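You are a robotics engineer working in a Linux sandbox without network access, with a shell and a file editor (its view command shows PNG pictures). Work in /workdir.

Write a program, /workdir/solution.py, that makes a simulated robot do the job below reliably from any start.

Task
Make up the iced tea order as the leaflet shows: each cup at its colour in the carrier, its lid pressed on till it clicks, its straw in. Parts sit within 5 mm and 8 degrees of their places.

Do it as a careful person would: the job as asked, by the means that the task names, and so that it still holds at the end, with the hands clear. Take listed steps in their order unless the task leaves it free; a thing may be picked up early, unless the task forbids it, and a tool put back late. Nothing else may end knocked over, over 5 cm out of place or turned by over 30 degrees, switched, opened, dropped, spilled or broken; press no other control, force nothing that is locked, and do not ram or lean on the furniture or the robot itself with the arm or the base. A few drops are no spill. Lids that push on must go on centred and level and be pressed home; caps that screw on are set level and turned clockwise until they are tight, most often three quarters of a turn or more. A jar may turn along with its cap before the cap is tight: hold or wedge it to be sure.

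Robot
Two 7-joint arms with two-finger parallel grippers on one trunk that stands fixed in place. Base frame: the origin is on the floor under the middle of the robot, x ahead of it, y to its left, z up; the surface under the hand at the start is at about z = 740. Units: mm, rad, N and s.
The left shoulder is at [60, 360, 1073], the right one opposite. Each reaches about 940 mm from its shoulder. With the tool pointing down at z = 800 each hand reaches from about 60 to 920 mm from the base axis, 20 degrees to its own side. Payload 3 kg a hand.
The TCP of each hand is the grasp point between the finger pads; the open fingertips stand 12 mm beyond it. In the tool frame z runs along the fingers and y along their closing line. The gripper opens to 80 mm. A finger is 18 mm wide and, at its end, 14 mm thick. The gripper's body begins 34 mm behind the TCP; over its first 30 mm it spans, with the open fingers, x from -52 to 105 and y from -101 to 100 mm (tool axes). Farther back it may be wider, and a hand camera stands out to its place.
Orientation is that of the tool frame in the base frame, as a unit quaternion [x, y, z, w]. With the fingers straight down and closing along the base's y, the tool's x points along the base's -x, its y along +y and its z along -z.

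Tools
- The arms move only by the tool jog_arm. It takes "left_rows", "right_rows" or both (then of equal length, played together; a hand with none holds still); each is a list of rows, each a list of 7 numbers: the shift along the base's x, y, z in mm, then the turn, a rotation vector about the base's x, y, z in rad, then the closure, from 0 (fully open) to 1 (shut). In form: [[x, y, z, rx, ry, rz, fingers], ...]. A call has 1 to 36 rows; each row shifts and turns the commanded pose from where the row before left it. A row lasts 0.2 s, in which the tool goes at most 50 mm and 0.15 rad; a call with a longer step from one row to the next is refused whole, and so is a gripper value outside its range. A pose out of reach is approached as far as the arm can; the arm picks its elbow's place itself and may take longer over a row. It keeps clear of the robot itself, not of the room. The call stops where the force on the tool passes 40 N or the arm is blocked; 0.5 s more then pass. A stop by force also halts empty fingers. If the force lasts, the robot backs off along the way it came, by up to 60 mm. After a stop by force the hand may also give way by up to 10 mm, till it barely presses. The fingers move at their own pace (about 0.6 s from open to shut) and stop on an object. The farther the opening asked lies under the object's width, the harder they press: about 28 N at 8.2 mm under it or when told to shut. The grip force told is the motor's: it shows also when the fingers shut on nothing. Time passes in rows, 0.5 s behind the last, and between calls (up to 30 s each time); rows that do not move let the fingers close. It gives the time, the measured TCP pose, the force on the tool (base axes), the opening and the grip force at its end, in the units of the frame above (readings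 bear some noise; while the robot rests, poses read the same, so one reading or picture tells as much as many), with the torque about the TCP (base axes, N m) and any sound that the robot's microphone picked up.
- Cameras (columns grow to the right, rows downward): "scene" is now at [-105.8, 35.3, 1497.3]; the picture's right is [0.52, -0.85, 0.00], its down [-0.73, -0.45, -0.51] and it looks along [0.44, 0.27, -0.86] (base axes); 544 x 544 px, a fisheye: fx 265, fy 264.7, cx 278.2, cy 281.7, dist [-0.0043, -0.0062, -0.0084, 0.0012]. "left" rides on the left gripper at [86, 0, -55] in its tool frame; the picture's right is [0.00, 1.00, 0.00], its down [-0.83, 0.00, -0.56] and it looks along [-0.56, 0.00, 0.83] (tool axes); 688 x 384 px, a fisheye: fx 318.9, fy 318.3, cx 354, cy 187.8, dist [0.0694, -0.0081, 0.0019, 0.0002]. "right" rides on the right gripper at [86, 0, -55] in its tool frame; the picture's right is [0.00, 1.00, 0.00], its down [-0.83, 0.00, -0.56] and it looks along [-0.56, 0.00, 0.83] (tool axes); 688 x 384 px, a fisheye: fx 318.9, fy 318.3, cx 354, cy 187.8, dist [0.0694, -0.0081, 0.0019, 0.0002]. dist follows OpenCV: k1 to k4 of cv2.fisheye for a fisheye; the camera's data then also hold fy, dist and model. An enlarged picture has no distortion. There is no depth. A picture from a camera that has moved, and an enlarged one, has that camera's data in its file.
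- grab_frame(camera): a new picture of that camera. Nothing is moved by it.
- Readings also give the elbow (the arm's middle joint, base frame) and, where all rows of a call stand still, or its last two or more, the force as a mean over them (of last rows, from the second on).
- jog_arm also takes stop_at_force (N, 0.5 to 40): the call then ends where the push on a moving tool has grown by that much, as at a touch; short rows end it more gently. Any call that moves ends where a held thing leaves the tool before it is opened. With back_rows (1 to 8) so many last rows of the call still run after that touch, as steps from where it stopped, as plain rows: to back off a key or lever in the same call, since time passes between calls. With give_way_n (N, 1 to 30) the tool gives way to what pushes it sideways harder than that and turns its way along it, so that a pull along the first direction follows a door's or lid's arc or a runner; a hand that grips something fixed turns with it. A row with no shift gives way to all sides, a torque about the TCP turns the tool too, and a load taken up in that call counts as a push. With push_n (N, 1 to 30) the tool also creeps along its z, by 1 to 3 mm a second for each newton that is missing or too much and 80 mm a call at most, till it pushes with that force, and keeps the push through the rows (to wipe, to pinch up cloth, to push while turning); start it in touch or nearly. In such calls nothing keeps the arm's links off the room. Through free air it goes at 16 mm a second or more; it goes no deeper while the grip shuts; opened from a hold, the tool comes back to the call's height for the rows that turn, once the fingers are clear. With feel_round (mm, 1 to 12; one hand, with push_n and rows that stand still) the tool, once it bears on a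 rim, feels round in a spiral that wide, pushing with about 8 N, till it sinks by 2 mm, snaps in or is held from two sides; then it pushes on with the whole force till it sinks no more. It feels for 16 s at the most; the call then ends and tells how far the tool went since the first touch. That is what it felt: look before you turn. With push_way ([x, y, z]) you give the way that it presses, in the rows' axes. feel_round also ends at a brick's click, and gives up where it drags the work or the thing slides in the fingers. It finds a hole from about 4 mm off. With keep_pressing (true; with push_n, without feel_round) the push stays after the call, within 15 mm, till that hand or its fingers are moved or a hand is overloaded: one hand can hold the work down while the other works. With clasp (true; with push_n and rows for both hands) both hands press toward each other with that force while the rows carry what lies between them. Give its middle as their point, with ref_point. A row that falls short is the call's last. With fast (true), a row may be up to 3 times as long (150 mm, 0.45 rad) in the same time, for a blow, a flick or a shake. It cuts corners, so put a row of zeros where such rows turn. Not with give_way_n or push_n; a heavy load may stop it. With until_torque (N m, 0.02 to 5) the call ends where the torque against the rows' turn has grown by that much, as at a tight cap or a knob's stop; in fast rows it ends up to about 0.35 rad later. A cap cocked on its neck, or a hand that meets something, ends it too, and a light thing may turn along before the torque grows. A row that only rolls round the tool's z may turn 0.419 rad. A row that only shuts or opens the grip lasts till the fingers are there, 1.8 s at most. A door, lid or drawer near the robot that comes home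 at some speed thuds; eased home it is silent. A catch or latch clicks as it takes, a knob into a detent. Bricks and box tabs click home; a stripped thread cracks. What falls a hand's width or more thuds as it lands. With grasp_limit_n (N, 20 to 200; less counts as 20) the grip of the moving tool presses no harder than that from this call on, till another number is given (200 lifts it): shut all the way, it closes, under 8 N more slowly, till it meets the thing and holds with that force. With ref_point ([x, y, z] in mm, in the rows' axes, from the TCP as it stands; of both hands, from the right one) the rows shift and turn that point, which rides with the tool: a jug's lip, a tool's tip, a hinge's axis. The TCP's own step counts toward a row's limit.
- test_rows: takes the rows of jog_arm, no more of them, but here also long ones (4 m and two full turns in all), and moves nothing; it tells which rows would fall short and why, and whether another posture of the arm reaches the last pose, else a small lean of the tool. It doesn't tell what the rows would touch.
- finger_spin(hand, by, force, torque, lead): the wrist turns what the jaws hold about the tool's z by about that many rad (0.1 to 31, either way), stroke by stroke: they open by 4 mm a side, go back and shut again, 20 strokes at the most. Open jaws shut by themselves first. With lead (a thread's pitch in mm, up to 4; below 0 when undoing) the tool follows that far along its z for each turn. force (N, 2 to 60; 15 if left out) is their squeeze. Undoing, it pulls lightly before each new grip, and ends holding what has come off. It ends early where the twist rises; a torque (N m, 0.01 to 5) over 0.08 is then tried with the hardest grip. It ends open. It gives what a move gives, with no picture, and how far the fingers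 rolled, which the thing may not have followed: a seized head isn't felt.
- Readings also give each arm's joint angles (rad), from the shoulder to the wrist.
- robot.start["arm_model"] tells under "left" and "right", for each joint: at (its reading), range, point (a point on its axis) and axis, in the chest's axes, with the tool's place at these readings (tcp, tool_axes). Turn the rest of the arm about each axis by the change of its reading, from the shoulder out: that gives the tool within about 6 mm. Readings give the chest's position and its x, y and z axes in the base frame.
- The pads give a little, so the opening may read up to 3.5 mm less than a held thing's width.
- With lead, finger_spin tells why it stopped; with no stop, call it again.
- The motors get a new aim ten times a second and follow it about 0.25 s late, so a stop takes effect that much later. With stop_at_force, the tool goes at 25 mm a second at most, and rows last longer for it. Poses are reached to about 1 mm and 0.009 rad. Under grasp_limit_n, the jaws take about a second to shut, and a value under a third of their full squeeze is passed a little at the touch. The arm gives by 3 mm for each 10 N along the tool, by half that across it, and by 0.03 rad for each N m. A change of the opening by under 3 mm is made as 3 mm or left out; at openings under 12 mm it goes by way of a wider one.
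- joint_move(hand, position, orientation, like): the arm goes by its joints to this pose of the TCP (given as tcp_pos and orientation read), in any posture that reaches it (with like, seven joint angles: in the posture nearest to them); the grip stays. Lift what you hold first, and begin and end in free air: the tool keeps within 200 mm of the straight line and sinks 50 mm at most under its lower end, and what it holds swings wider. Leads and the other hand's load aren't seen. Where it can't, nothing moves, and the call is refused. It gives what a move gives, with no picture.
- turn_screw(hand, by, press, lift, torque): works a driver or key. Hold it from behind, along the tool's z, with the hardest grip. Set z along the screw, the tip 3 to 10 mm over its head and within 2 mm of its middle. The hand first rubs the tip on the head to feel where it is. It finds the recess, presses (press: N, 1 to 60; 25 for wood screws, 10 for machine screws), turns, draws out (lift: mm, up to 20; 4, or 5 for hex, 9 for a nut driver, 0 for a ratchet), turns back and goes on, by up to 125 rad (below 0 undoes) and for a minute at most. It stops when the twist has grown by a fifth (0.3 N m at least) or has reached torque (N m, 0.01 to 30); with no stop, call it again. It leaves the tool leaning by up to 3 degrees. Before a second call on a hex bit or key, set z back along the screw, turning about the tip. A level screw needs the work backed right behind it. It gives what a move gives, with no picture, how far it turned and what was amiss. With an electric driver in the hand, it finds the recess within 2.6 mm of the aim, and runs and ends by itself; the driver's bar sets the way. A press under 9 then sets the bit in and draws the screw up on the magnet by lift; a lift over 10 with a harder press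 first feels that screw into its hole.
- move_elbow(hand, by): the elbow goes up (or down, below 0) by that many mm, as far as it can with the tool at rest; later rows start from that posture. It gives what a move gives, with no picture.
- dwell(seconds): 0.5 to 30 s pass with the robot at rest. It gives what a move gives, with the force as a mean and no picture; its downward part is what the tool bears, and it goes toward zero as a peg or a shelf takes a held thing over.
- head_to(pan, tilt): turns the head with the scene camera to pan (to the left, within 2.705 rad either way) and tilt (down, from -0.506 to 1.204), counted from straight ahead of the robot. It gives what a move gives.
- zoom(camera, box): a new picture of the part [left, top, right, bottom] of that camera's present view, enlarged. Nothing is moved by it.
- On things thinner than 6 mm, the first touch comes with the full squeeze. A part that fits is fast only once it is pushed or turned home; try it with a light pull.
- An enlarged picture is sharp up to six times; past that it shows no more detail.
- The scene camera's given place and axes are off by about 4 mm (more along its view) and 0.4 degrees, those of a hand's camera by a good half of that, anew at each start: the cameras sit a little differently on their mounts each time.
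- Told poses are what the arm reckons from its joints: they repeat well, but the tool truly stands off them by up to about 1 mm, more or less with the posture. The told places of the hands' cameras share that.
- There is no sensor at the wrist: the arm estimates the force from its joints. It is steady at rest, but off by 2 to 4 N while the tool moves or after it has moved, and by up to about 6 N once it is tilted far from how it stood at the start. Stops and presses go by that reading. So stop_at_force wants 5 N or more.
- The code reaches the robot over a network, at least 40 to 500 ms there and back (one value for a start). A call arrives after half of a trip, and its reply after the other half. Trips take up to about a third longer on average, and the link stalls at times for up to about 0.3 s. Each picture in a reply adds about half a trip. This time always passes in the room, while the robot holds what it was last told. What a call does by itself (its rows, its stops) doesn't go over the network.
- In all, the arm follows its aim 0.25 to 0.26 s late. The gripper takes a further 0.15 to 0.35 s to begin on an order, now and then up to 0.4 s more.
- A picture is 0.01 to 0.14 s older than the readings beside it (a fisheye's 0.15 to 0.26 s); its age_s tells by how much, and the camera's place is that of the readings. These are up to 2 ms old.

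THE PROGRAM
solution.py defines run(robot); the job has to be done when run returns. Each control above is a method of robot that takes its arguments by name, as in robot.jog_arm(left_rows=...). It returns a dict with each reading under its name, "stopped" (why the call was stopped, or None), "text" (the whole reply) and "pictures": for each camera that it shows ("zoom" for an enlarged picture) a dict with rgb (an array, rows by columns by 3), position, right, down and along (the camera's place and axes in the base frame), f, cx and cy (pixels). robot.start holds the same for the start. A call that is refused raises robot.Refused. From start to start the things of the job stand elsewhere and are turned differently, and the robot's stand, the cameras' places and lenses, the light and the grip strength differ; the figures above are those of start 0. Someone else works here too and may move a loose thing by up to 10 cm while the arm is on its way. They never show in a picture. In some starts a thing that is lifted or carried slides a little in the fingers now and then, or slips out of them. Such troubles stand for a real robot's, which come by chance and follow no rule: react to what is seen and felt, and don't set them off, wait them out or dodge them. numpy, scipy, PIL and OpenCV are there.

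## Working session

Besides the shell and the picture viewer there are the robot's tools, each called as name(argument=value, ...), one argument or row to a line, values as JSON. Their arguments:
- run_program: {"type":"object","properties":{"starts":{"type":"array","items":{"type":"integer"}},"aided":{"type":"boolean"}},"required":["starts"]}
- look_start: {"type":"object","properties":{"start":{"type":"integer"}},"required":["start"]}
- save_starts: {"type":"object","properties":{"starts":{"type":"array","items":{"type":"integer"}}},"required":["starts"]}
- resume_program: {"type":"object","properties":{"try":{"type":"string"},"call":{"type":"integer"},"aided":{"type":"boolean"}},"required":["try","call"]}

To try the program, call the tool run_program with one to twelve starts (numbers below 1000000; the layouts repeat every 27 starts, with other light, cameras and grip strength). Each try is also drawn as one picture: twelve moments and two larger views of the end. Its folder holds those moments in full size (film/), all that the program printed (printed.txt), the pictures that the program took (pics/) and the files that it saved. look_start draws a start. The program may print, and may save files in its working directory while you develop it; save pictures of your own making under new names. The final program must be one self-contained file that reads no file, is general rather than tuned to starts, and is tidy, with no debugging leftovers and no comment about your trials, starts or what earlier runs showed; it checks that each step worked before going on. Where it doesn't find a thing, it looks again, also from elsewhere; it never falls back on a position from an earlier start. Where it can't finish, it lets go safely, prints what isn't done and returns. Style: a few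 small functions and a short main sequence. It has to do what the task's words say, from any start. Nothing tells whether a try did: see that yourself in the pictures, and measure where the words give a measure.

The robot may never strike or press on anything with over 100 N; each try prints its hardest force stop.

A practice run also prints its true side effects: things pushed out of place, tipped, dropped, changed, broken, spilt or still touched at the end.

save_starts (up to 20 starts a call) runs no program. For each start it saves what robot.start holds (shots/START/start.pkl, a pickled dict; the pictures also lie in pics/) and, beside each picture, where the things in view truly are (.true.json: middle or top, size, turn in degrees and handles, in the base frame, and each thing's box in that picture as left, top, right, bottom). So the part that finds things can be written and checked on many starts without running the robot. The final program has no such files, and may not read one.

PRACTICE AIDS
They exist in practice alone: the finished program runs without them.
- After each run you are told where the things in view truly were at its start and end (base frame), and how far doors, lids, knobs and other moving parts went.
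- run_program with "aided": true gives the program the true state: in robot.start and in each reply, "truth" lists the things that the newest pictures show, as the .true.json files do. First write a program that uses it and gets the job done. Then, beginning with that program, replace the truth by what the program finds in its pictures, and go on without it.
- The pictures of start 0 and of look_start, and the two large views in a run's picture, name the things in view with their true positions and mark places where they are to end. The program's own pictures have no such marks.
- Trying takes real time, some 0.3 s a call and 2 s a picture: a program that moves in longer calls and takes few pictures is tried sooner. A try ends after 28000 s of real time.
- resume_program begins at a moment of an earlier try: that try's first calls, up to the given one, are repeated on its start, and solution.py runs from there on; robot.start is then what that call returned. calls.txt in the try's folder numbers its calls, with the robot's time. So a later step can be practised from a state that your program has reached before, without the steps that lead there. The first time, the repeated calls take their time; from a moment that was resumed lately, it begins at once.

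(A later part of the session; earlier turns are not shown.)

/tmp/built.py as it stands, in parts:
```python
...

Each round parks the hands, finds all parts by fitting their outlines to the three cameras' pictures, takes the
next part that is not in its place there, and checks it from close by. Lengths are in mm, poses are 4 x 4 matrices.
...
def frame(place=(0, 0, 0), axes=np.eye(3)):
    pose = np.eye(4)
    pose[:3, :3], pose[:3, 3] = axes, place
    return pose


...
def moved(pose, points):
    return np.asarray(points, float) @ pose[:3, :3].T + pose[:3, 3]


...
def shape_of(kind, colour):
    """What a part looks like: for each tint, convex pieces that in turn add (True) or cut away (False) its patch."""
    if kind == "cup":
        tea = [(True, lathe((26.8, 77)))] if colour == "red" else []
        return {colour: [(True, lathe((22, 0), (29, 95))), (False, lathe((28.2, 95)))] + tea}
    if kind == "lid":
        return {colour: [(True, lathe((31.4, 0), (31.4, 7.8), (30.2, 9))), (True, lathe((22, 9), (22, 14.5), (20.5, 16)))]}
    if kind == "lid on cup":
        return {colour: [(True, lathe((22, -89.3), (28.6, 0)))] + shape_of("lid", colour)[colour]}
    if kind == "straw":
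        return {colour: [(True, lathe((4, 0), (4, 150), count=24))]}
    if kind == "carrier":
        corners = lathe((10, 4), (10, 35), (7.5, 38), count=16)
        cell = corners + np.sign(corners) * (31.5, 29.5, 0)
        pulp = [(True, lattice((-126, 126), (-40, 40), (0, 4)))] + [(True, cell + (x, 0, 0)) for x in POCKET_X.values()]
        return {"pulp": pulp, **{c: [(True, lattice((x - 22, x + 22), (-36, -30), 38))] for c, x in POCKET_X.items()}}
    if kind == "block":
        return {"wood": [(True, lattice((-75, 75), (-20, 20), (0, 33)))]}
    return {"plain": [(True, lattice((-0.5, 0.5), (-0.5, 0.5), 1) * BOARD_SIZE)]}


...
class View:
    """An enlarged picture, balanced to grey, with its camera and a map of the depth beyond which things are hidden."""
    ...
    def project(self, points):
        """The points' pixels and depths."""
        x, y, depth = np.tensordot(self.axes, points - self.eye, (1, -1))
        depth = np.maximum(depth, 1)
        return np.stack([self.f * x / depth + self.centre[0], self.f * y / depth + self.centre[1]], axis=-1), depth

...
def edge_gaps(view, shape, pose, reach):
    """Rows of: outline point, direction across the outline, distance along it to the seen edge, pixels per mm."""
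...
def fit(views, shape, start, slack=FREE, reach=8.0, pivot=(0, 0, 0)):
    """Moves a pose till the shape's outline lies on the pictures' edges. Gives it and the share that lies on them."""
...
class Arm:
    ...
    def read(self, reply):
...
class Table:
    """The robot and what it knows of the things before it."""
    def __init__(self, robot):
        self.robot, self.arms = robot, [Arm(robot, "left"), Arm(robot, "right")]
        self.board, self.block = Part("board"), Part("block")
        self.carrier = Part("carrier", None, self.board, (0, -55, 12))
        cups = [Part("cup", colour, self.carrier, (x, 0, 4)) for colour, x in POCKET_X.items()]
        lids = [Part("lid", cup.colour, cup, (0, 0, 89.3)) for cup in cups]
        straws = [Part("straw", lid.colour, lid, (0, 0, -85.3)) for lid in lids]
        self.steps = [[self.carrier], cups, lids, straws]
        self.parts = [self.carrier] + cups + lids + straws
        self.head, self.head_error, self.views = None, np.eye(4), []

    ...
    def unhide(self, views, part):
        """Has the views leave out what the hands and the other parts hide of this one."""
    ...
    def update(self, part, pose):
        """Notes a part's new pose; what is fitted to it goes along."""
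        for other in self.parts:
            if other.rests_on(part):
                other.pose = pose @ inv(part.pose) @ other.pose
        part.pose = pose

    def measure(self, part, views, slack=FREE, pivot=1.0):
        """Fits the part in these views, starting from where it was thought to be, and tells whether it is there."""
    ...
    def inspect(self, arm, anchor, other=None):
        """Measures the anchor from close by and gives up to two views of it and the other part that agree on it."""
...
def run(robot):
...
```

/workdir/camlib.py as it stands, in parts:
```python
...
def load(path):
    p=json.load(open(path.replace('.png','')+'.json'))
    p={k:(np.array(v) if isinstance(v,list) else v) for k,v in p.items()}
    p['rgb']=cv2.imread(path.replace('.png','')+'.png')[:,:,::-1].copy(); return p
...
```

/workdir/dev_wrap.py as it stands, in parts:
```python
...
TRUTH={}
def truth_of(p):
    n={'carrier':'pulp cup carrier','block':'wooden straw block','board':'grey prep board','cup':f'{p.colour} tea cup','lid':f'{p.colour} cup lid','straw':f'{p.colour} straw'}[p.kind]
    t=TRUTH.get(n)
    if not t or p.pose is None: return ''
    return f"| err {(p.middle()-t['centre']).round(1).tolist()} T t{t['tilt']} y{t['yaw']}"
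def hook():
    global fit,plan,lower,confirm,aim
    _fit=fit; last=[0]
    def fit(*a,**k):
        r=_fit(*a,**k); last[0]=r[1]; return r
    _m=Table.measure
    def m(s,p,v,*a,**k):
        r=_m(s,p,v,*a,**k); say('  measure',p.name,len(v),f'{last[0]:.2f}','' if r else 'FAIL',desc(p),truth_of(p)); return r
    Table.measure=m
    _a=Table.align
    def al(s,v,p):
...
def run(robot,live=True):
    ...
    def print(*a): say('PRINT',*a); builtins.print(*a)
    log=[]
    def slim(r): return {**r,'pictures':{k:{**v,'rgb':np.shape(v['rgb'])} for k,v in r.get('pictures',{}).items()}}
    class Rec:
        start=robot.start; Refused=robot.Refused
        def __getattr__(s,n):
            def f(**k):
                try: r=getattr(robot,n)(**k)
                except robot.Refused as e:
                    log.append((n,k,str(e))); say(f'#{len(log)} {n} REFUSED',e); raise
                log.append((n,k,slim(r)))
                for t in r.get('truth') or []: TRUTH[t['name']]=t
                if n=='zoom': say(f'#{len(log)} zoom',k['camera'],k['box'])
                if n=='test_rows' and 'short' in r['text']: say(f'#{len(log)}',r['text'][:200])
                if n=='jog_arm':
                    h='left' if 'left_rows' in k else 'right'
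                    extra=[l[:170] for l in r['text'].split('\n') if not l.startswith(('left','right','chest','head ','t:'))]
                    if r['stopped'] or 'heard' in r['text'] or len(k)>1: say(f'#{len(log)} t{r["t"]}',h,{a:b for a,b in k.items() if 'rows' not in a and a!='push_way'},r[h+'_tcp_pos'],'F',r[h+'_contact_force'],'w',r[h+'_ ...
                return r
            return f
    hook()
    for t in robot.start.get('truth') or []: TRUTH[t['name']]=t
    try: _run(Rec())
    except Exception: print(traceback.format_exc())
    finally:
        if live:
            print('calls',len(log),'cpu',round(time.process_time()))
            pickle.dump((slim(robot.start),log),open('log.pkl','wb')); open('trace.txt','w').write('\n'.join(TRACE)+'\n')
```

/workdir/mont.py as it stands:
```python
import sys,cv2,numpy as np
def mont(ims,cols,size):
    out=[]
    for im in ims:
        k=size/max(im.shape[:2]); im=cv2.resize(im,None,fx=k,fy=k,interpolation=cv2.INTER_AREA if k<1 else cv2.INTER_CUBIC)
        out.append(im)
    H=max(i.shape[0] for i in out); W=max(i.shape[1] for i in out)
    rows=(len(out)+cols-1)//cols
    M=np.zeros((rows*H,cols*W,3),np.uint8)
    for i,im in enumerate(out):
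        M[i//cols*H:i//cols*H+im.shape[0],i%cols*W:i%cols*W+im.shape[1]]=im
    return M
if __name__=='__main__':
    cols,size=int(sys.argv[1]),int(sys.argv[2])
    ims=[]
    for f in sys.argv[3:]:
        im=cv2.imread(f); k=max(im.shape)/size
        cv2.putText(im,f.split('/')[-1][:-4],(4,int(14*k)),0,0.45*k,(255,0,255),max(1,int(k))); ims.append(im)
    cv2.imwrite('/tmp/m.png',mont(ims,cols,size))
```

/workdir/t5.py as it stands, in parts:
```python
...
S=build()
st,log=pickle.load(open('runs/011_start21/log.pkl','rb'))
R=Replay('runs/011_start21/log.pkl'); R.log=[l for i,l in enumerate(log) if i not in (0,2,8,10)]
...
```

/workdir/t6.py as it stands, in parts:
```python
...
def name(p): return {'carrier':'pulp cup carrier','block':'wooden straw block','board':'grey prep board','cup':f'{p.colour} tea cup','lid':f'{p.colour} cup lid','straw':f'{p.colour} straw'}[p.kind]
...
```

View /workdir/runs/012_start21/film.png

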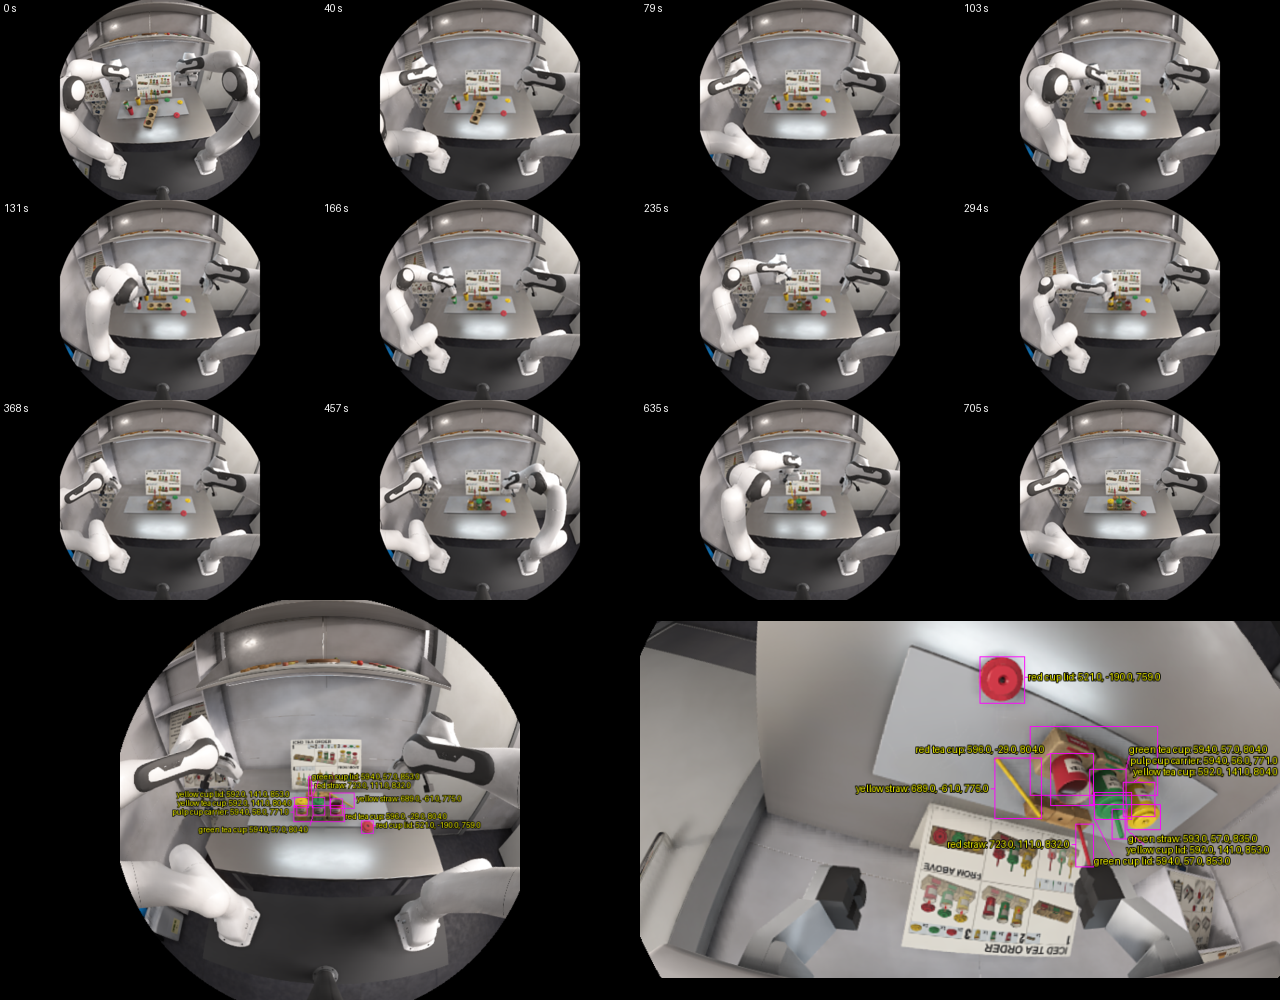

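```bash
cd /workdir && tail -n +151 runs/012_start21/trace.txt | grep -v 'zoom' | cut -c1-170 | sed -n 1,175p
```

```text
PLAN yellow cup left take h46 l0 set h-74 l0 carrier [-84.   0.   4.] spin 0 cpu 0.9
  measure yellow cup 1 1.00  [712.5, 210.3, 798.1] t0.0 s34 | err [-0.5, -0.7, -1.9] T t0 y67.0
  align yellow cup 0.60  [ 1.7  0.8 -3.2]
  measure yellow cup 2 0.83  [712.5, 210.3, 798.1] t0.0 s27 | err [-0.5, -0.7, -1.9] T t0 y67.0
#152 t275.6 left {'stop_at_force': 6} [712.8, 210.5, 834.9] F [-0.8, -1.3, 1.0] w 76.0 []
  feel 0.5 [0.3 0.2 0.3]
#153 t277.6 left {'grasp_limit_n': 22} [712.7, 210.5, 835.0] F [-0.8, -1.2, 0.9] w 56.8 []
PLAN yellow cup left held set h-74 l0 carrier [-84.   0.   4.] spin 0 cpu 0.1
  measure carrier 1 0.95  [593.2, 55.0, 771.9] t0.0 s-88 | err [-0.8, -1.0, 0.9] T t0 y-88.0
  align carrier 0.85  [-1.5 -3.   2.2]
  measure yellow cup 2 0.70  [589.6, 139.6, 853.6] t0.0 s-89 | err [-0.4, 0.6, -0.4] T t0 y-48.0
  aim [589.6, 139.6, 853.6] t0.0 s-49 | err [-0.4, 0.6, -0.4] T t0 y-48.0 change [ 0.8 40. ]
PLAN yellow cup left held set h-114 l0 carrier [-84.   0.   4.] spin 0 cpu 0.1
  measure carrier 1 0.94  [594.0, 55.5, 775.9] t1.8 s-88 | err [0.0, -0.5, 4.9] T t0 y-88.0
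  align carrier 0.68  [1.5 2.3 2.6]
  measure yellow cup 2 0.40 FAIL [590.4, 138.3, 853.9] t0.2 s-88 | err [-0.6, 0.3, -1.1] T t0 y-87.0
  measure yellow cup 2 0.40 FAIL [590.9, 139.4, 853.9] t1.8 s-88 | err [-0.1, 1.4, -1.1] T t0 y-87.0
  aim [590.4, 138.3, 853.9] t0.2 s-88 | err [-0.6, 0.3, -1.1] T t0 y-87.0 change [0.  0.2]
#165 t297.1 left {'stop_at_force': 6} [592.2, 140.9, 841.0] F [-1.1, 0.2, 0.0] w 56.8 []
  feel 0.7 [ 0.6 -0.1 -0.3]
  lower True
#166 t298.6 left {'grasp_limit_n': 22} [592.2, 141.0, 841.0] F [-1.0, 0.6, 1.3] w 68.8 []
  measure carrier 1 0.94  [593.8, 55.6, 774.3] t1.7 s-88 | err [-0.2, -0.4, 3.3] T t0 y-88.0
  align carrier 0.71  [ 2.1  4.6 -0.5]
  measure yellow cup 2 0.56 FAIL [592.0, 140.2, 804.5] t2.0 s-89 | err [0.0, 1.2, 0.5] T t0 y-88.0
CONFIRM yellow cup False [592.0, 140.2, 804.5] t2.0 s-87 | err [0.0, 1.2, 0.5] T t0 y-88.0
  found carrier [593.7, 55.4, 771.2] t0.0 s-88 [0.62] | err [-0.3, -0.6, 0.2] T t0 y-88.0 cpu 8.7
PLAN yellow cup right take h57 l2 set h56 l0 carrier [-84.   0.   4.] spin 0 cpu 1.4
  measure yellow cup 1 0.99  [592.6, 140.1, 803.3] t0.0 s-91 | err [0.6, 1.1, -0.7] T t0 y-88.0
  align yellow cup 0.95  [-2.1  2.9  0.9]
  measure yellow cup 2 0.97  [592.6, 140.1, 803.3] t0.0 s-91 | err [0.6, 1.1, -0.7] T t0 y-88.0
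#183 t335.6 right {'stop_at_force': 6} [592.9, 139.8, 840.4] F [-2.6, 0.5, 1.1] w 76.0 []
  feel 0.7 [ 0.3 -0.3  0.6]
#184 t337.5 right {'grasp_limit_n': 22} [592.8, 139.8, 840.4] F [-2.9, 0.5, 1.1] w 56.8 []
PLAN yellow cup right held set h56 l0 carrier [-84.   0.   4.] spin 0 cpu 0.1
  measure carrier 1 0.96  [594.5, 56.2, 770.9] t0.0 s-88 | err [0.5, 0.2, -0.1] T t0 y-88.0
  align carrier 0.93  [-0.8  1.8 -0.5]
  measure yellow cup 2 0.56 FAIL [591.3, 139.1, 853.4] t0.1 s-89 | err [0.3, 1.1, -0.6] T t0 y-85.0
  measure yellow cup 2 0.56 FAIL [590.5, 138.0, 853.4] t1.9 s-89 | err [-0.5, 0.0, -0.6] T t0 y-85.0
  aim [591.3, 139.1, 853.4] t0.1 s-85 | err [0.3, 1.1, -0.6] T t0 y-85.0 change [0.  3.4]
#191 t347.9 right {'stop_at_force': 6} [591.4, 140.6, 840.2] F [-1.6, 0.7, 2.6] w 56.8 []
  feel 1.1 [-0.4  0.7  0.7]
  lower True
#192 t349.4 right {'grasp_limit_n': 22} [591.6, 140.2, 839.5] F [-1.5, 0.6, 1.9] w 68.8 []
  measure carrier 1 0.96  [594.4, 56.4, 771.6] t0.0 s-88 | err [0.4, 0.4, 0.6] T t0 y-88.0
  align carrier 0.88  [-1.   2.1  0.6]
  measure yellow cup 2 0.78  [591.6, 141.0, 803.9] t0.0 s-85 | err [0.6, 1.0, -0.1] T t0 y-89.0
CONFIRM yellow cup True [591.6, 141.0, 803.9] t0.0 s-88 | err [0.6, 1.0, -0.1] T t0 y-89.0
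PRINT red lid: no arm can bring it to its place
PRINT red lid: no arm can bring it to its place
PRINT red lid: no arm can bring it to its place
PLAN green lid right take h14 l0 set h34 l0 green cup [ 0.  0. 89.] spin -150 cpu 0.9
  measure green lid 1 0.98  [758.8, -116.5, 760.2] t0.0 s105 | err [0.8, 0.5, 0.2] T t0 y93.0
  align green lid 0.97  [-4.5  5.2  1.9]
  measure green lid 2 0.97  [758.8, -116.5, 760.2] t0.0 s99 | err [0.8, 0.5, 0.2] T t0 y93.0
#218 t386.4 right {'stop_at_force': 6} [759.1, -116.3, 773.4] F [0.2, -0.7, 0.8] w 57.8 []
  feel 0.6 [ 0.3  0.2 -0.5]
#219 t389.0 right {'grasp_limit_n': 22} [759.1, -116.3, 773.7] F [0.3, -0.8, 0.9] w 0.0 []
PRINT green lid: the fingers did not close on it
#220 t390.6 right {'grasp_limit_n': 22} [759.1, -116.4, 773.7] F [0.2, -0.7, 0.7] w 28.0 []
  found green lid [699.8, -118.7, 761.3] t0.0 s-2 [0.98] | err [0.8, 0.3, 1.3] T t0 y95.0 cpu 1.0
PLAN green lid right take h13 l0 set h34 l0 green cup [ 0.  0. 89.] spin 105 cpu 1.2
  measure green lid 1 0.97  [700.0, -118.0, 760.4] t0.0 s1 | err [1.0, 1.0, 0.4] T t0 y95.0
  align green lid 1.00  [-3.3  4.8  2. ]
  measure green lid 2 0.99  [700.0, -118.1, 760.4] t0.0 s-0 | err [1.0, 0.9, 0.4] T t0 y95.0
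#236 t419.9 right {'stop_at_force': 6} [700.6, -118.3, 774.4] F [-1.6, -0.9, 1.1] w 58.0 []
  feel 0.8 [ 0.6 -0.2  0.3]
#237 t421.9 right {'grasp_limit_n': 22} [700.6, -118.3, 774.4] F [-1.6, -0.8, 1.1] w 42.5 []
PLAN green lid right held set h34 l0 green cup [ 0.  0. 89.] spin 105 cpu 0.2
  measure green cup 1 0.83  [593.3, 56.8, 803.3] t0.0 s-81 | err [0.3, 0.8, -0.7] T t0 y-87.0
  align green cup 0.51  [-1.8  3.1  0.6]
  measure green lid 2 0.98  [618.2, 72.8, 919.7] t0.0 s19 | err [0.2, 0.8, -0.3] T t0 y114.0
  aim [618.2, 72.8, 919.7] t0.0 s19 | err [0.2, 0.8, -0.3] T t0 y114.0 change [0.9 0.1]
#245 t433.4 right {'stop_at_force': 6} [593.5, 57.8, 868.7] F [-2.0, 0.8, 3.2] w 42.5 ["stopped in row 6 (right hand): the force on the tool changed by as much as was ask
  feel 2.5 [-0.1  0.   2.5]
#246 t435.6 right {'push_n': 17} [595.0, 58.6, 867.0] F [-4.1, -0.7, 16.5] w 42.5 ['heard: snap']
  lower True
#247 t438.0 right {'grasp_limit_n': 22} [595.0, 58.6, 867.2] F [-2.3, 2.3, 0.4] w 54.5 []
  measure carrier 1 0.94  [594.1, 56.2, 771.3] t0.0 s-88 | err [0.1, 0.2, 0.3] T t0 y-88.0
  align carrier 0.90  [-1.5  1.3 -0.4]
  measure green lid 2 0.89  [593.9, 57.3, 853.1] t0.0 s27 | err [-0.1, 0.3, 0.1] T t0 y118.0
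CONFIRM green lid True [593.9, 57.3, 853.1] t0.0 s27 | err [-0.1, 0.3, 0.1] T t0 y118.0
PLAN yellow lid right take h15 l0 set h46 l0 yellow cup [ 0.  0. 89.] spin 120 cpu 0.8
  measure yellow lid 1 1.00  [709.6, -261.0, 760.1] t0.0 s-1 | err [0.6, 1.0, 0.1] T t0 y-95.0
  align yellow lid 0.97  [-5.6  9.3  2.5]
  measure yellow lid 2 0.99  [709.6, -261.0, 760.1] t0.0 s-8 | err [0.6, 1.0, 0.1] T t0 y-95.0
PRINT yellow lid: it lies otherwise than it seemed
PLAN yellow lid right take h14 l0 set h39 l0 yellow cup [ 0.  0. 89.] spin 105 cpu 0.8
  measure yellow lid 1 1.00  [709.3, -261.2, 760.0] t0.0 s-8 | err [0.3, 0.8, -0.0] T t0 y-95.0
  align yellow lid 0.98  [-5.8  8.4  2.3]
  measure yellow lid 2 0.99  [709.3, -261.2, 760.0] t0.0 s-8 | err [0.3, 0.8, -0.0] T t0 y-95.0
#276 t483.9 right {'stop_at_force': 6} [708.6, -261.6, 773.8] F [-1.1, -0.4, 1.5] w 58.0 []
  feel 0.8 [-0.7 -0.4  0.1]
#277 t485.8 right {'grasp_limit_n': 22} [708.6, -261.6, 773.9] F [-1.3, -0.4, 1.6] w 42.8 []
PLAN yellow lid right held set h38 l0 yellow cup [ 0.  0. 89.] spin 105 cpu 0.2
  measure yellow cup 1 0.77  [592.1, 141.2, 802.2] t0.0 s-84 | err [0.1, 1.2, -1.8] T t0 y-89.0
  align yellow cup 0.89  [-1.9  3.5  0.2]
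  measure yellow lid 2 1.00  [615.5, 159.9, 918.9] t0.0 s13 | err [0.5, 0.9, -1.1] T t0 y-63.0
  aim [615.5, 159.9, 918.9] t0.0 s13 | err [0.5, 0.9, -1.1] T t0 y-63.0 change [1.1 3.6]
#284 t497.7 right {'stop_at_force': 6} [591.0, 141.1, 868.3] F [-2.0, -0.3, 5.3] w 42.5 []
  feel 2.6 [0.  0.8 2.5]
#285 t499.9 right {'push_n': 17} [592.1, 141.7, 866.3] F [-0.7, -0.7, 15.9] w 42.5 ['heard: snap']
  lower True
#286 t502.3 right {'grasp_limit_n': 22} [592.1, 141.7, 866.7] F [-1.3, -0.3, 1.2] w 54.5 []
  measure carrier 1 0.96  [594.8, 56.8, 771.2] t0.0 s-88 | err [0.8, 0.8, 0.2] T t0 y-88.0
  align carrier 0.83  [-0.7  1.7 -0.5]
  measure yellow lid 2 0.96  [592.3, 141.5, 852.9] t0.0 s22 | err [0.3, 0.5, -0.1] T t0 y-55.0
CONFIRM yellow lid True [592.3, 141.5, 852.9] t0.0 s22 | err [0.3, 0.5, -0.1] T t0 y-55.0
PRINT red lid: no arm can bring it to its place
PRINT red lid: no arm can bring it to its place
PRINT red lid: no arm can bring it to its place
PRINT red lid: no arm can bring it to its place
PRINT red lid: no arm can bring it to its place
PRINT red lid: no arm can bring it to its place
PLAN green straw left take h-55 l1 set h-26 l0 green lid [  0.   0. -85.] spin 0 cpu 2.1
  measure green straw 1 1.00  [730.1, 6.2, 829.6] t3.2 s-4 | err [4.1, -4.8, -2.4] T t0 y-89.0
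  align green straw 0.24 FAIL [ 3.6 -4.8 -2.1]
  align green straw 0.45 FAIL [-0.8 -3.7 -1.3]
  measure green straw 1 1.00  [730.1, 6.3, 829.7] t3.2 s-5 | err [4.1, -4.7, -2.3] T t0 y-89.0
#322 t550.7 left {'stop_at_force': 6} [728.3, 9.5, 896.3] F [-0.6, 0.3, 0.6] w 28.0 []
  feel 0.8 [0.3 0.2 0.7]
#323 t552.7 left {'grasp_limit_n': 22} [728.3, 9.4, 896.5] F [-0.6, 0.3, 0.5] w 7.5 []
PLAN green straw left held set h-26 l0 green lid [  0.   0. -85.] spin 0 cpu 0.1
  measure green lid 1 0.96  [593.8, 57.1, 855.1] t5.3 s25 | err [-0.2, 0.1, 2.1] T t0 y118.0
  align green lid 0.53  [-0.8  2.3  0.9]
  measure green straw 2 0.86  [613.8, 48.9, 963.7] t3.1 s46 | err [-2.2, 1.9, 0.7] T t3 y-57.0
  aim [613.8, 48.9, 963.7] t3.1 s46 | err [-2.2, 1.9, 0.7] T t3 y-57.0 change [14.1 19.8]
PLAN green straw left held set h-17 l2 green lid [  0.   0. -85.] spin 30 cpu 0.1
  measure green lid 1 1.00  [594.4, 56.7, 856.1] t7.3 s17 | err [0.4, -0.3, 3.1] T t0 y118.0
  align green lid 0.54  [-1.8  1.8  2.2]
  measure green straw 2 0.88  [620.4, 48.0, 962.5] t4.9 s100 | err [-3.6, 1.0, 2.5] T t5 y-48.0
  aim [620.4, 48.0, 962.5] t4.9 s100 | err [-3.6, 1.0, 2.5] T t5 y-48.0 change [ 2.6 46. ]
PLAN green straw left held set h-26 l4 green lid [  0.   0. -85.] spin 75 cpu 0.1
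  measure green lid 1 0.96  [594.2, 57.1, 856.0] t6.3 s13 | err [0.2, 0.1, 3.0] T t0 y118.0
  align green lid 0.52  [-1.   1.   2.1]
  measure green straw 2 0.91  [619.7, 43.3, 962.7] t7.1 s98 | err [-2.3, 1.3, 1.7] T t7 y-57.0
  aim [619.7, 43.3, 962.7] t7.1 s98 | err [-2.3, 1.3, 1.7] T t7 y-57.0 change [1.9 5.7]
#341 t578.2 left {'stop_at_force': 6} [604.6, 53.1, 899.2] F [-2.1, -0.4, 1.4] w 7.5 []
  feel 1.2 [ 1.  -0.6  0.2]
  lower True
#342 t579.8 left {'grasp_limit_n': 22} [604.6, 53.2, 899.2] F [-1.7, -0.6, 0.4] w 28.5 []
  measure carrier 1 0.94  [594.0, 56.2, 772.2] t0.0 s-88 | err [0.0, 0.2, 1.2] T t0 y-88.0
  align carrier 0.81  [-1.  -1.9  2.7]
  measure green lid 2 0.88  [593.9, 57.0, 854.7] t0.0 s16 | err [-0.1, 0.0, 1.7] T t0 y118.0
  measure green straw 2 0.96  [594.0, 55.7, 836.3] t4.2 s88 | err [1.0, -1.3, 1.3] T t5 y-67.0
CONFIRM green straw True [594.0, 55.7, 836.3] t4.2 s88 | err [1.0, -1.3, 1.3] T t5 y-67.0
PLAN yellow straw left take h-43 l1 set h-27 l0 yellow lid [  0.   0. -85.] spin 0 cpu 1.8
  measure yellow straw 1 1.00  [727.1, 59.4, 831.4] t1.8 s3 | err [2.1, -1.6, -0.6] T t0 y-89.0
  align yellow straw 0.41 FAIL [ 2.1 -1.9 -0.8]
  align yellow straw 0.70  [ 0.3 -2.2  0.7]
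  measure yellow straw 2 0.90  [727.0, 59.5, 829.5] t0.4 s2 | err [2.0, -1.5, -2.5] T t0 y-89.0
#361 t609.1 left {'stop_at_force': 6} [726.4, 60.3, 895.5] F [-0.3, -0.7, 0.9] w 28.2 []
  feel 0.5 [-0.4  0.4  0. ]
#362 t610.9 left {'grasp_limit_n': 22} [726.4, 60.2, 895.6] F [-0.3, -0.8, 0.9] w 7.5 []
PLAN yellow straw left held set h-27 l0 yellow lid [  0.   0. -85.] spin 0 cpu 0.1
  measure yellow lid 1 1.00  [591.0, 141.4, 859.0] t6.9 s23 | err [-1.0, 0.4, 6.0] T t0 y-55.0
  align yellow lid 0.70  [-2.9  3.4  4.1]
  measure yellow straw 2 0.84  [611.2, 129.6, 965.4] t0.4 s41 | err [-4.8, 2.6, 2.4] T t0 y-70.0
  aim [611.2, 129.6, 965.4] t0.4 s41 | err [-4.8, 2.6, 2.4] T t0 y-70.0 change [ 9.6 19.8]
PLAN yellow straw left held set h-30 l7 yellow lid [  0.   0. -85.] spin 15 cpu 0.1
  measure yellow lid 1 0.97  [592.1, 141.6, 860.7] t10.1 s25 | err [0.1, 0.6, 7.7] T t0 y-55.0
  align yellow lid 0.71  [-2.9  4.1  4.9]
  measure yellow straw 2 0.91  [613.1, 125.6, 967.1] t6.8 s24 | err [-4.9, 3.6, 3.1] T t7 y-73.0
  aim [613.1, 125.6, 967.1] t6.8 s24 | err [-4.9, 3.6, 3.1] T t7 y-73.0 change [ 1.1 13.7]
PLAN yellow straw left held set h-29 l10 yellow lid [  0.   0. -85.] spin 0 cpu 0.1
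  measure yellow lid 1 1.00  [592.7, 142.0, 861.5] t12.9 s29 | err [0.7, 1.0, 8.5] T t0 y-55.0
  align yellow lid 0.75  [-3.3  4.   5.5]
  measure yellow straw 2 0.88  [612.8, 124.0, 968.3] t10.4 s30 | err [-5.2, 3.0, 4.3] T t11 y-72.0
  aim [612.8, 124.0, 968.3] t10.4 s30 | err [-5.2, 3.0, 4.3] T t11 y-72.0 change [1.2 4.6]
#379 t630.6 left {'stop_at_force': 6} [629.6, 149.0, 996.4] F [0.9, -0.6, 2.5] w 7.5 ["stopped in row 6 (left hand): the force on the tool changed by as much as was asked
  feel 99.4 [20.8  7.8 96.9]
  lower False
PLAN yellow straw left held set h-15 l13 yellow lid [  0.   0. -85.] spin 15 cpu 0.1
  measure yellow lid 1 0.88  [592.9, 141.8, 862.5] t14.8 s25 | err [0.9, 0.8, 9.5] T t0 y-55.0
  align yellow lid 0.70  [-3.8  5.5  6.1]
```

```bash
cd /workdir && python3 - <<'EOF'
s=open('dev_wrap.py').read()
s=s.replace("def hook():\n","""SNAPS=[];log=[]
def snap(t,what,*a):
    SNAPS.append(dict(what=what,args=a,at=len(log),truth=dict(TRUTH),head_error=t.head_error,head=t.head and {**t.head,'rgb':np.shape(t.head['rgb'])},
        parts={p.name:dict(pose=p.pose,placed=p.placed,closed=p.closed,tries=p.tries) for p in [t.board,t.block]+t.parts},
        arms=[dict(pose=a.pose,width=a.width,opening=a.opening,camera_error=a.camera_error,load=a.load and a.load.name) for a in t.arms]))
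def hook():
    _i=Table.inspect
    def ins(s,arm,a,*o,**k):
        snap(s,'inspect',arm.hand,a.name,*[x.name for x in o if isinstance(x,Part)]); return _i(s,arm,a,*o,**k)
    Table.inspect=ins
    _s=Table.survey
    def sur(s,*a,**k):
        snap(s,'survey'); return _s(s,*a,**k)
    Table.survey=sur
""")
s=s.replace("    global fit,plan,lower,confirm,aim\n","").replace("def hook():\n","def hook():\n    global fit,plan,lower,confirm,aim\n")
s=s.replace("    log=[]\n    def slim","    def slim")
s=s.replace("open('trace.txt','w')","pickle.dump(SNAPS,open('snaps.pkl','wb')); open('trace.txt','w')")
open('dev_wrap.py','w').write(s)
EOF
cat > replay.py <<'EOF'
import pickle,glob,types,sys,numpy as np,cv2,os
def build(extra=(),src=None):
    src=src or ''.join(open(f).read() for f in sorted(glob.glob('/workdir/src/[1-6]*.py'))+list(extra))
    open('/tmp/built.py','w').write(src)
    S=types.ModuleType('S'); sys.modules['S']=S; exec(compile(src,'/tmp/built.py','exec'),S.__dict__)
    i=S.View.__init__
    def init(s,p,*a): i(s,p,*a); s.rgb=p['rgb']; s.n=p.get('n')
    S.View.__init__=init
    return S
class End(BaseException): pass
class Replay:
    class Refused(Exception): pass
    def __init__(s,d,strict=True):
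        s.d=d; s.start,s.log=pickle.load(open(d+'/log.pkl','rb')); s.i=0; s.strict=strict
        for c,p in s.start['pictures'].items(): p['rgb']=cv2.imread(f'{d}/pics/000_{c}.png')[:,:,::-1]
        files=sorted([f for f in glob.glob(d+'/pics/*.png') if not os.path.basename(f).startswith('000_')],key=lambda f:int(os.path.basename(f).split('_')[0]))
        idx=[i for i,l in enumerate(s.log) if isinstance(l[2],dict) and l[2]['pictures']]
        s.files=dict(zip(idx,files)); s.missing=len(idx)-len(files)
    def reply(s,i):
        r=s.log[i][2]
        if isinstance(r,str): raise s.Refused(r)
        def rgb(v): return cv2.imdecode(v['png'],1) if 'png' in v else cv2.imread(s.files[i])[:,:,::-1]
        return {**r,'pictures':{k:{**v,'rgb':rgb(v),'n':i+1} for k,v in r['pictures'].items()}}
    def __getattr__(s,n):
        def f(**k):
            while True:
                if s.i>=len(s.log): raise End()
                m,kk,r=s.log[s.i]; s.i+=1
                if m==n and kk.get('camera')==k.get('camera') and ('left_rows' in k)==('left_rows' in kk): return s.reply(s.i-1)
                assert not s.strict,(s.i,m,n)
        return f
def restore(S,R,sn):
    t=S.Table(R); R.i=sn['at']; R.strict=False
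    t.by={p.name:p for p in [t.board,t.block]+t.parts}
    for n,d in sn['parts'].items(): t.by[n].__dict__.update(d)
    for p in t.parts:
        if p.kind=='lid' and p.base.closed: p.shape=S.shape_of('lid on cup',p.colour)
    for a,d in zip(t.arms,sn['arms']): a.__dict__.update(d); a.load=t.by.get(a.load); t.by[a.hand]=a
    t.head_error=sn['head_error']; t.head=sn['head'] and {**sn['head'],'rgb':np.zeros(sn['head']['rgb'])}
    t.views=[1] if sn['at'] else []
    return t
def tname(p): return {'carrier':'pulp cup carrier','block':'wooden straw block','board':'grey prep board','cup':f'{p.colour} tea cup','lid':f'{p.colour} cup lid','straw':f'{p.colour} straw'}[p.kind]
def overlay(S,view,items,mask=True):
    im=np.ascontiguousarray(np.asarray(view.rgb)[:,:,::-1]).copy()
    for shape,pose in items:
        rows=S.edge_gaps(view,shape,pose,1.2); uv,_=view.project(rows[:,:3])
        for u,r in zip(uv,rows):
            ok=abs(r[6])<max(.7,1.5/r[7])
            cv2.circle(im,(int(u[0]*16),int(u[1]*16)),28,(255,255,0) if ok else (255,0,255),-1,cv2.LINE_AA,4)
    cv2.putText(im,str(view.n),(5,30),0,1,(255,0,255),2)
    return im
EOF
ls runs/012_start21/pics/*.png | wc -l; grep -c zoom runs/012_start21/trace.txt; ls runs/012_start21/pics | tail -3
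cat > t7.py <<'EOF'
from replay import *
S=build(['dev_wrap.py']); R=Replay('runs/012_start21'); print(R.missing)
try: S.run(R,False)
except End: pass
print(R.i,len(S.SNAPS))
pickle.dump(S.SNAPS,open('runs/012_start21/snaps.pkl','wb'))
EOF
python3 t7.py | tail -4
```

```text
195
191
488_zoom.png
489_zoom.json
489_zoom.png
yellow straw: no arm can bring it to its place
yellow straw: no arm can bring it to its place
Not done: red lid, red straw, yellow straw
443 75
```

```bash
cd /workdir && cat > t8.py <<'EOF'
from replay import *
from mont import mont
S=build(); d=sys.argv[1]; R=Replay(d); SN=pickle.load(open(d+'/snaps.pkl','rb'))
ims=[]
for n in map(int,sys.argv[2:]):
    sn=[s for s in SN if s['at']<n and s['what']=='inspect'][-1]
    t=restore(S,R,sn); a=[t.by[x] for x in sn['args']]
    views=t.inspect(*a); p=a[-1]; ok=t.measure(p,views)
    print(n,p.name,ok)
    for v in views:
        im=overlay(S,v,[(p.shape,p.pose)])
        uv,_=v.project(S.moved(p.pose,p.skin)); c=(uv.min(0)+uv.max(0))/2; h=np.ptp(uv,axis=0).max()/2*1.25
        ims.append(cv2.warpAffine(im,np.array([[190/h,0,190-190/h*c[0]],[0,190/h,190-190/h*c[1]]]),(380,380),flags=cv2.INTER_CUBIC))
cv2.imwrite('/tmp/m.png',mont(ims,4,380))
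EOF
python3 t8.py runs/012_start21 43 69 97 104 115 327
```

```text
43 red cup True
69 red cup False
97 green cup False
104 green cup True
115 yellow cup True
327 green straw True
```

View /tmp/m.png

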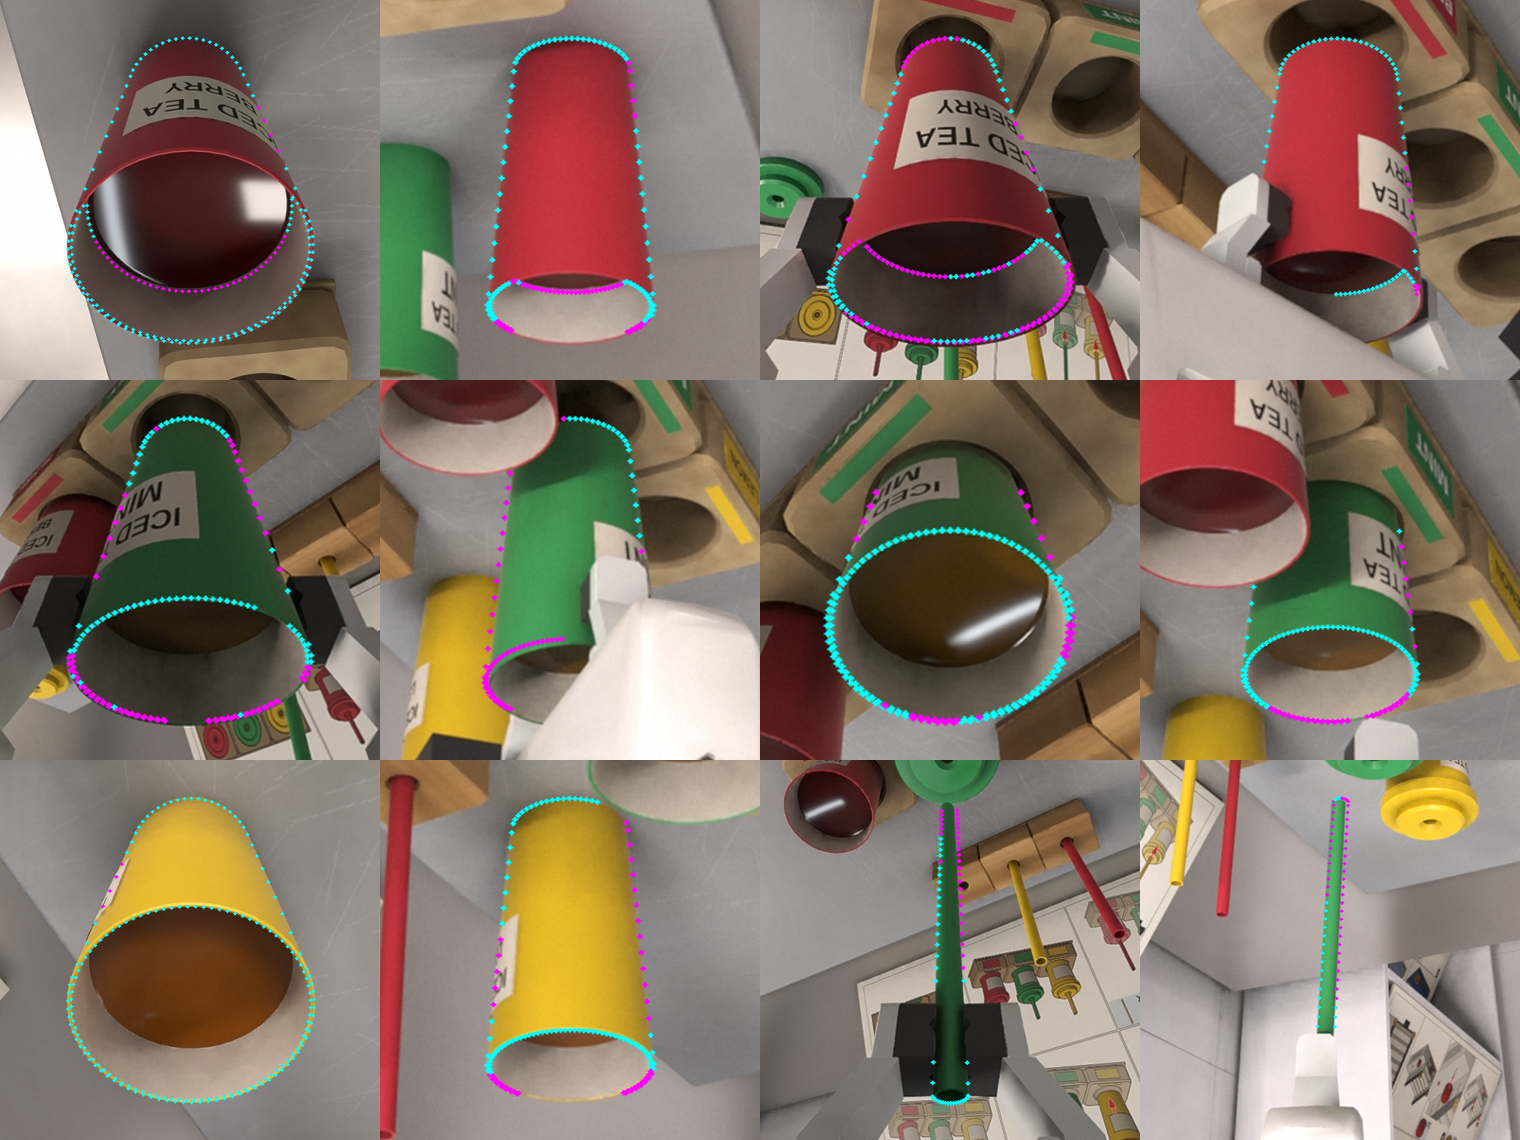

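```bash
cd /workdir && cat > t9.py <<'EOF'
from replay import *
S=build(); d=sys.argv[1]; R=Replay(d); SN=pickle.load(open(d+'/snaps.pkl','rb'))
np.set_printoptions(precision=2,suppress=True,linewidth=200)
import warnings; warnings.simplefilter('ignore')
for sn in SN:
    if sn['what']!='inspect' or len(sn['args'])!=2: continue
    t=restore(S,R,sn); arm,p=[t.by[x] for x in sn['args']]
    if p.kind not in('cup','straw'): continue
    T=sn['truth'][tname(p)]
    z={'cup':752 if T['centre'][2]<802 else 756,'straw':757}[p.kind]
    p.pose=S.frame((*T['centre'][:2],z))
    for k,look in enumerate((arm.look,t.arms[arm is t.arms[0]].watch)):
        v=look(p.pose[None,:3,3]); t.unhide([v],p)
        pose,sh=S.fit([v],p.shape,p.pose,(1,1,1,0,0,0) if k else (5,5,0,0,0,0),8)
        r=S.edge_gaps(v,p.shape,pose,1.8); L=S.moved(np.linalg.inv(pose),r[:,:3]); rad=np.hypot(L[:,0],L[:,1]); Z=L[:,2]
        near=(r[:,:2]-pose[:2,3])@(v.eye-pose[:3,3])[:2]>0
        H=p.height
        cl={'foot':Z<.1,'lo':(Z>.1)&(Z<H/2),'hi':(Z>H/2)&(Z<H-.1)&(abs(Z-77)>.01),'rim':(Z>H-.1)&((rad>28.6)|(rad<5)),'in_near':(Z>94.9)&(rad<28.6)&(rad>5)&near,'in_far':(Z>94.9)&(rad<28.6)&(rad>5)&~near,'tea':abs(Z-77)<.01}
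        print(v.n,p.name.ljust(12),k,(pose-p.pose)[:3,3],' '.join(f'{n} {np.nanmedian(r[m,6]):.2f}' for n,m in cl.items() if m.any()),f'px/mm {np.median(r[:,7]):.1f}')
EOF
python3 t9.py runs/012_start21; python3 -c "
import json
for t in json.load(open('/workdir/shots/7/pics/000_scene.true.json'))['things'][:4]: print(t)"
```

```text
43 red cup      0 [ 0.17 -0.08 -0.  ] foot -0.22 lo -0.34 hi -0.22 rim 0.06 in_near 0.15 in_far 0.21 tea -0.88 px/mm 4.8
45 red cup      1 [-0.41  0.57  0.24] foot -0.02 lo -0.45 hi -0.37 rim 0.19 in_near 0.11 in_far 0.45 tea -1.90 px/mm 2.3
61 red cup      0 [-0.31  0.58 -0.  ] foot -0.26 lo -0.47 hi -0.28 rim 0.02 in_near 0.29 in_far 0.27 tea -0.94 px/mm 4.8
63 red cup      1 [-1.51  0.81  0.1 ] foot -0.01 lo -0.66 hi -0.36 rim 0.18 in_near 0.16 in_far 0.39 tea -1.87 px/mm 2.4
88 green cup    0 [-1.16  0.44 -0.  ] foot -0.48 lo -0.79 hi -0.68 rim -0.27 in_near 0.16 in_far 0.44 px/mm 4.5
90 green cup    1 [-1.84  0.83  0.43] foot 0.05 lo -0.12 hi -0.32 rim 0.13 in_near 0.06 in_far 0.48 px/mm 2.2
115 yellow cup   0 [-1.04 -1.57 -0.  ] foot -0.15 lo -0.25 hi -0.16 rim -0.35 in_near 0.27 in_far 0.54 px/mm 5.2
117 yellow cup   1 [-0.68  0.6   0.69] foot 0.19 lo -0.79 hi -0.60 rim -0.04 in_near 0.17 in_far 0.67 px/mm 2.4
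126 yellow cup   0 [-1.   -1.18 -0.  ] foot -0.11 lo -0.25 hi -0.26 rim -0.37 in_near 0.25 in_far 0.56 px/mm 5.3
128 yellow cup   1 [-0.75  0.51  0.64] foot 0.25 lo -0.75 hi -0.55 rim -0.14 in_near 0.18 in_far 0.64 px/mm 2.4
137 yellow cup   0 [-1.18 -1.48 -0.  ] foot -0.08 lo -0.26 hi -0.28 rim -0.43 in_near 0.21 in_far 0.61 px/mm 5.3
139 yellow cup   1 [-0.94  0.64  0.69] foot 0.24 lo -0.70 hi -0.46 rim -0.05 in_near 0.17 in_far 0.54 px/mm 2.5
148 yellow cup   0 [-0.99 -1.31 -0.  ] foot -0.13 lo -0.30 hi -0.25 rim -0.34 in_near 0.24 in_far 0.56 px/mm 5.1
150 yellow cup   1 [-0.94  0.57  0.61] foot 0.28 lo -0.72 hi -0.46 rim -0.06 in_near 0.18 in_far 0.60 px/mm 2.5
179 yellow cup   0 [ 0.54  0.95 -0.  ] lo -0.54 hi 0.08 rim 0.07 in_near 0.08 in_far 0.13 px/mm 4.7
181 yellow cup   1 [ 1.55 -0.04  0.54] lo -0.05 hi -0.29 rim 0.15 in_near 0.07 in_far 0.31 px/mm 3.5
317 green straw  0 [ 0.65  0.23 -0.  ] lo -0.33 hi -0.17 rim -0.03 px/mm 6.0
319 green straw  1 [-0.35  0.6   0.28] lo -0.19 hi -0.22 rim 0.05 px/mm 3.0
355 yellow straw 0 [ 0.07  0.26 -0.  ] lo 0.01 hi -0.09 rim -0.01 px/mm 5.8
357 yellow straw 1 [-0.47  0.57  0.33] lo -0.10 hi -0.00 rim 0.04 px/mm 2.9
{'name': 'pulp cup carrier', 'centre': [679.0, 115.0, 771.0], 'size': [252.0, 80.0, 38.0], 'yaw': -89.0, 'tilt': 0, 'foot_top_z': [752.0, 790.0], 'box': [216, 318, 281, 340]}
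{'name': 'yellow tea cup', 'centre': [773.0, 261.0, 800.0], 'size': [58.0, 58.0, 95.0], 'yaw': 179.0, 'tilt': 0, 'foot_top_z': [752.0, 847.0], 'box': [208, 296, 224, 321]}
{'name': 'yellow straw', 'centre': [809.0, 116.0, 832.0], 'size': [8.0, 8.0, 150.0], 'yaw': -89.0, 'tilt': 0, 'foot_top_z': [757.0, 907.0]}
{'name': 'green tea cup', 'centre': [740.0, 431.0, 800.0], 'size': [58.0, 58.0, 95.0], 'yaw': 36.0, 'tilt': 0, 'foot_top_z': [752.0, 847.0], 'box': [168, 300, 185, 324]}
```

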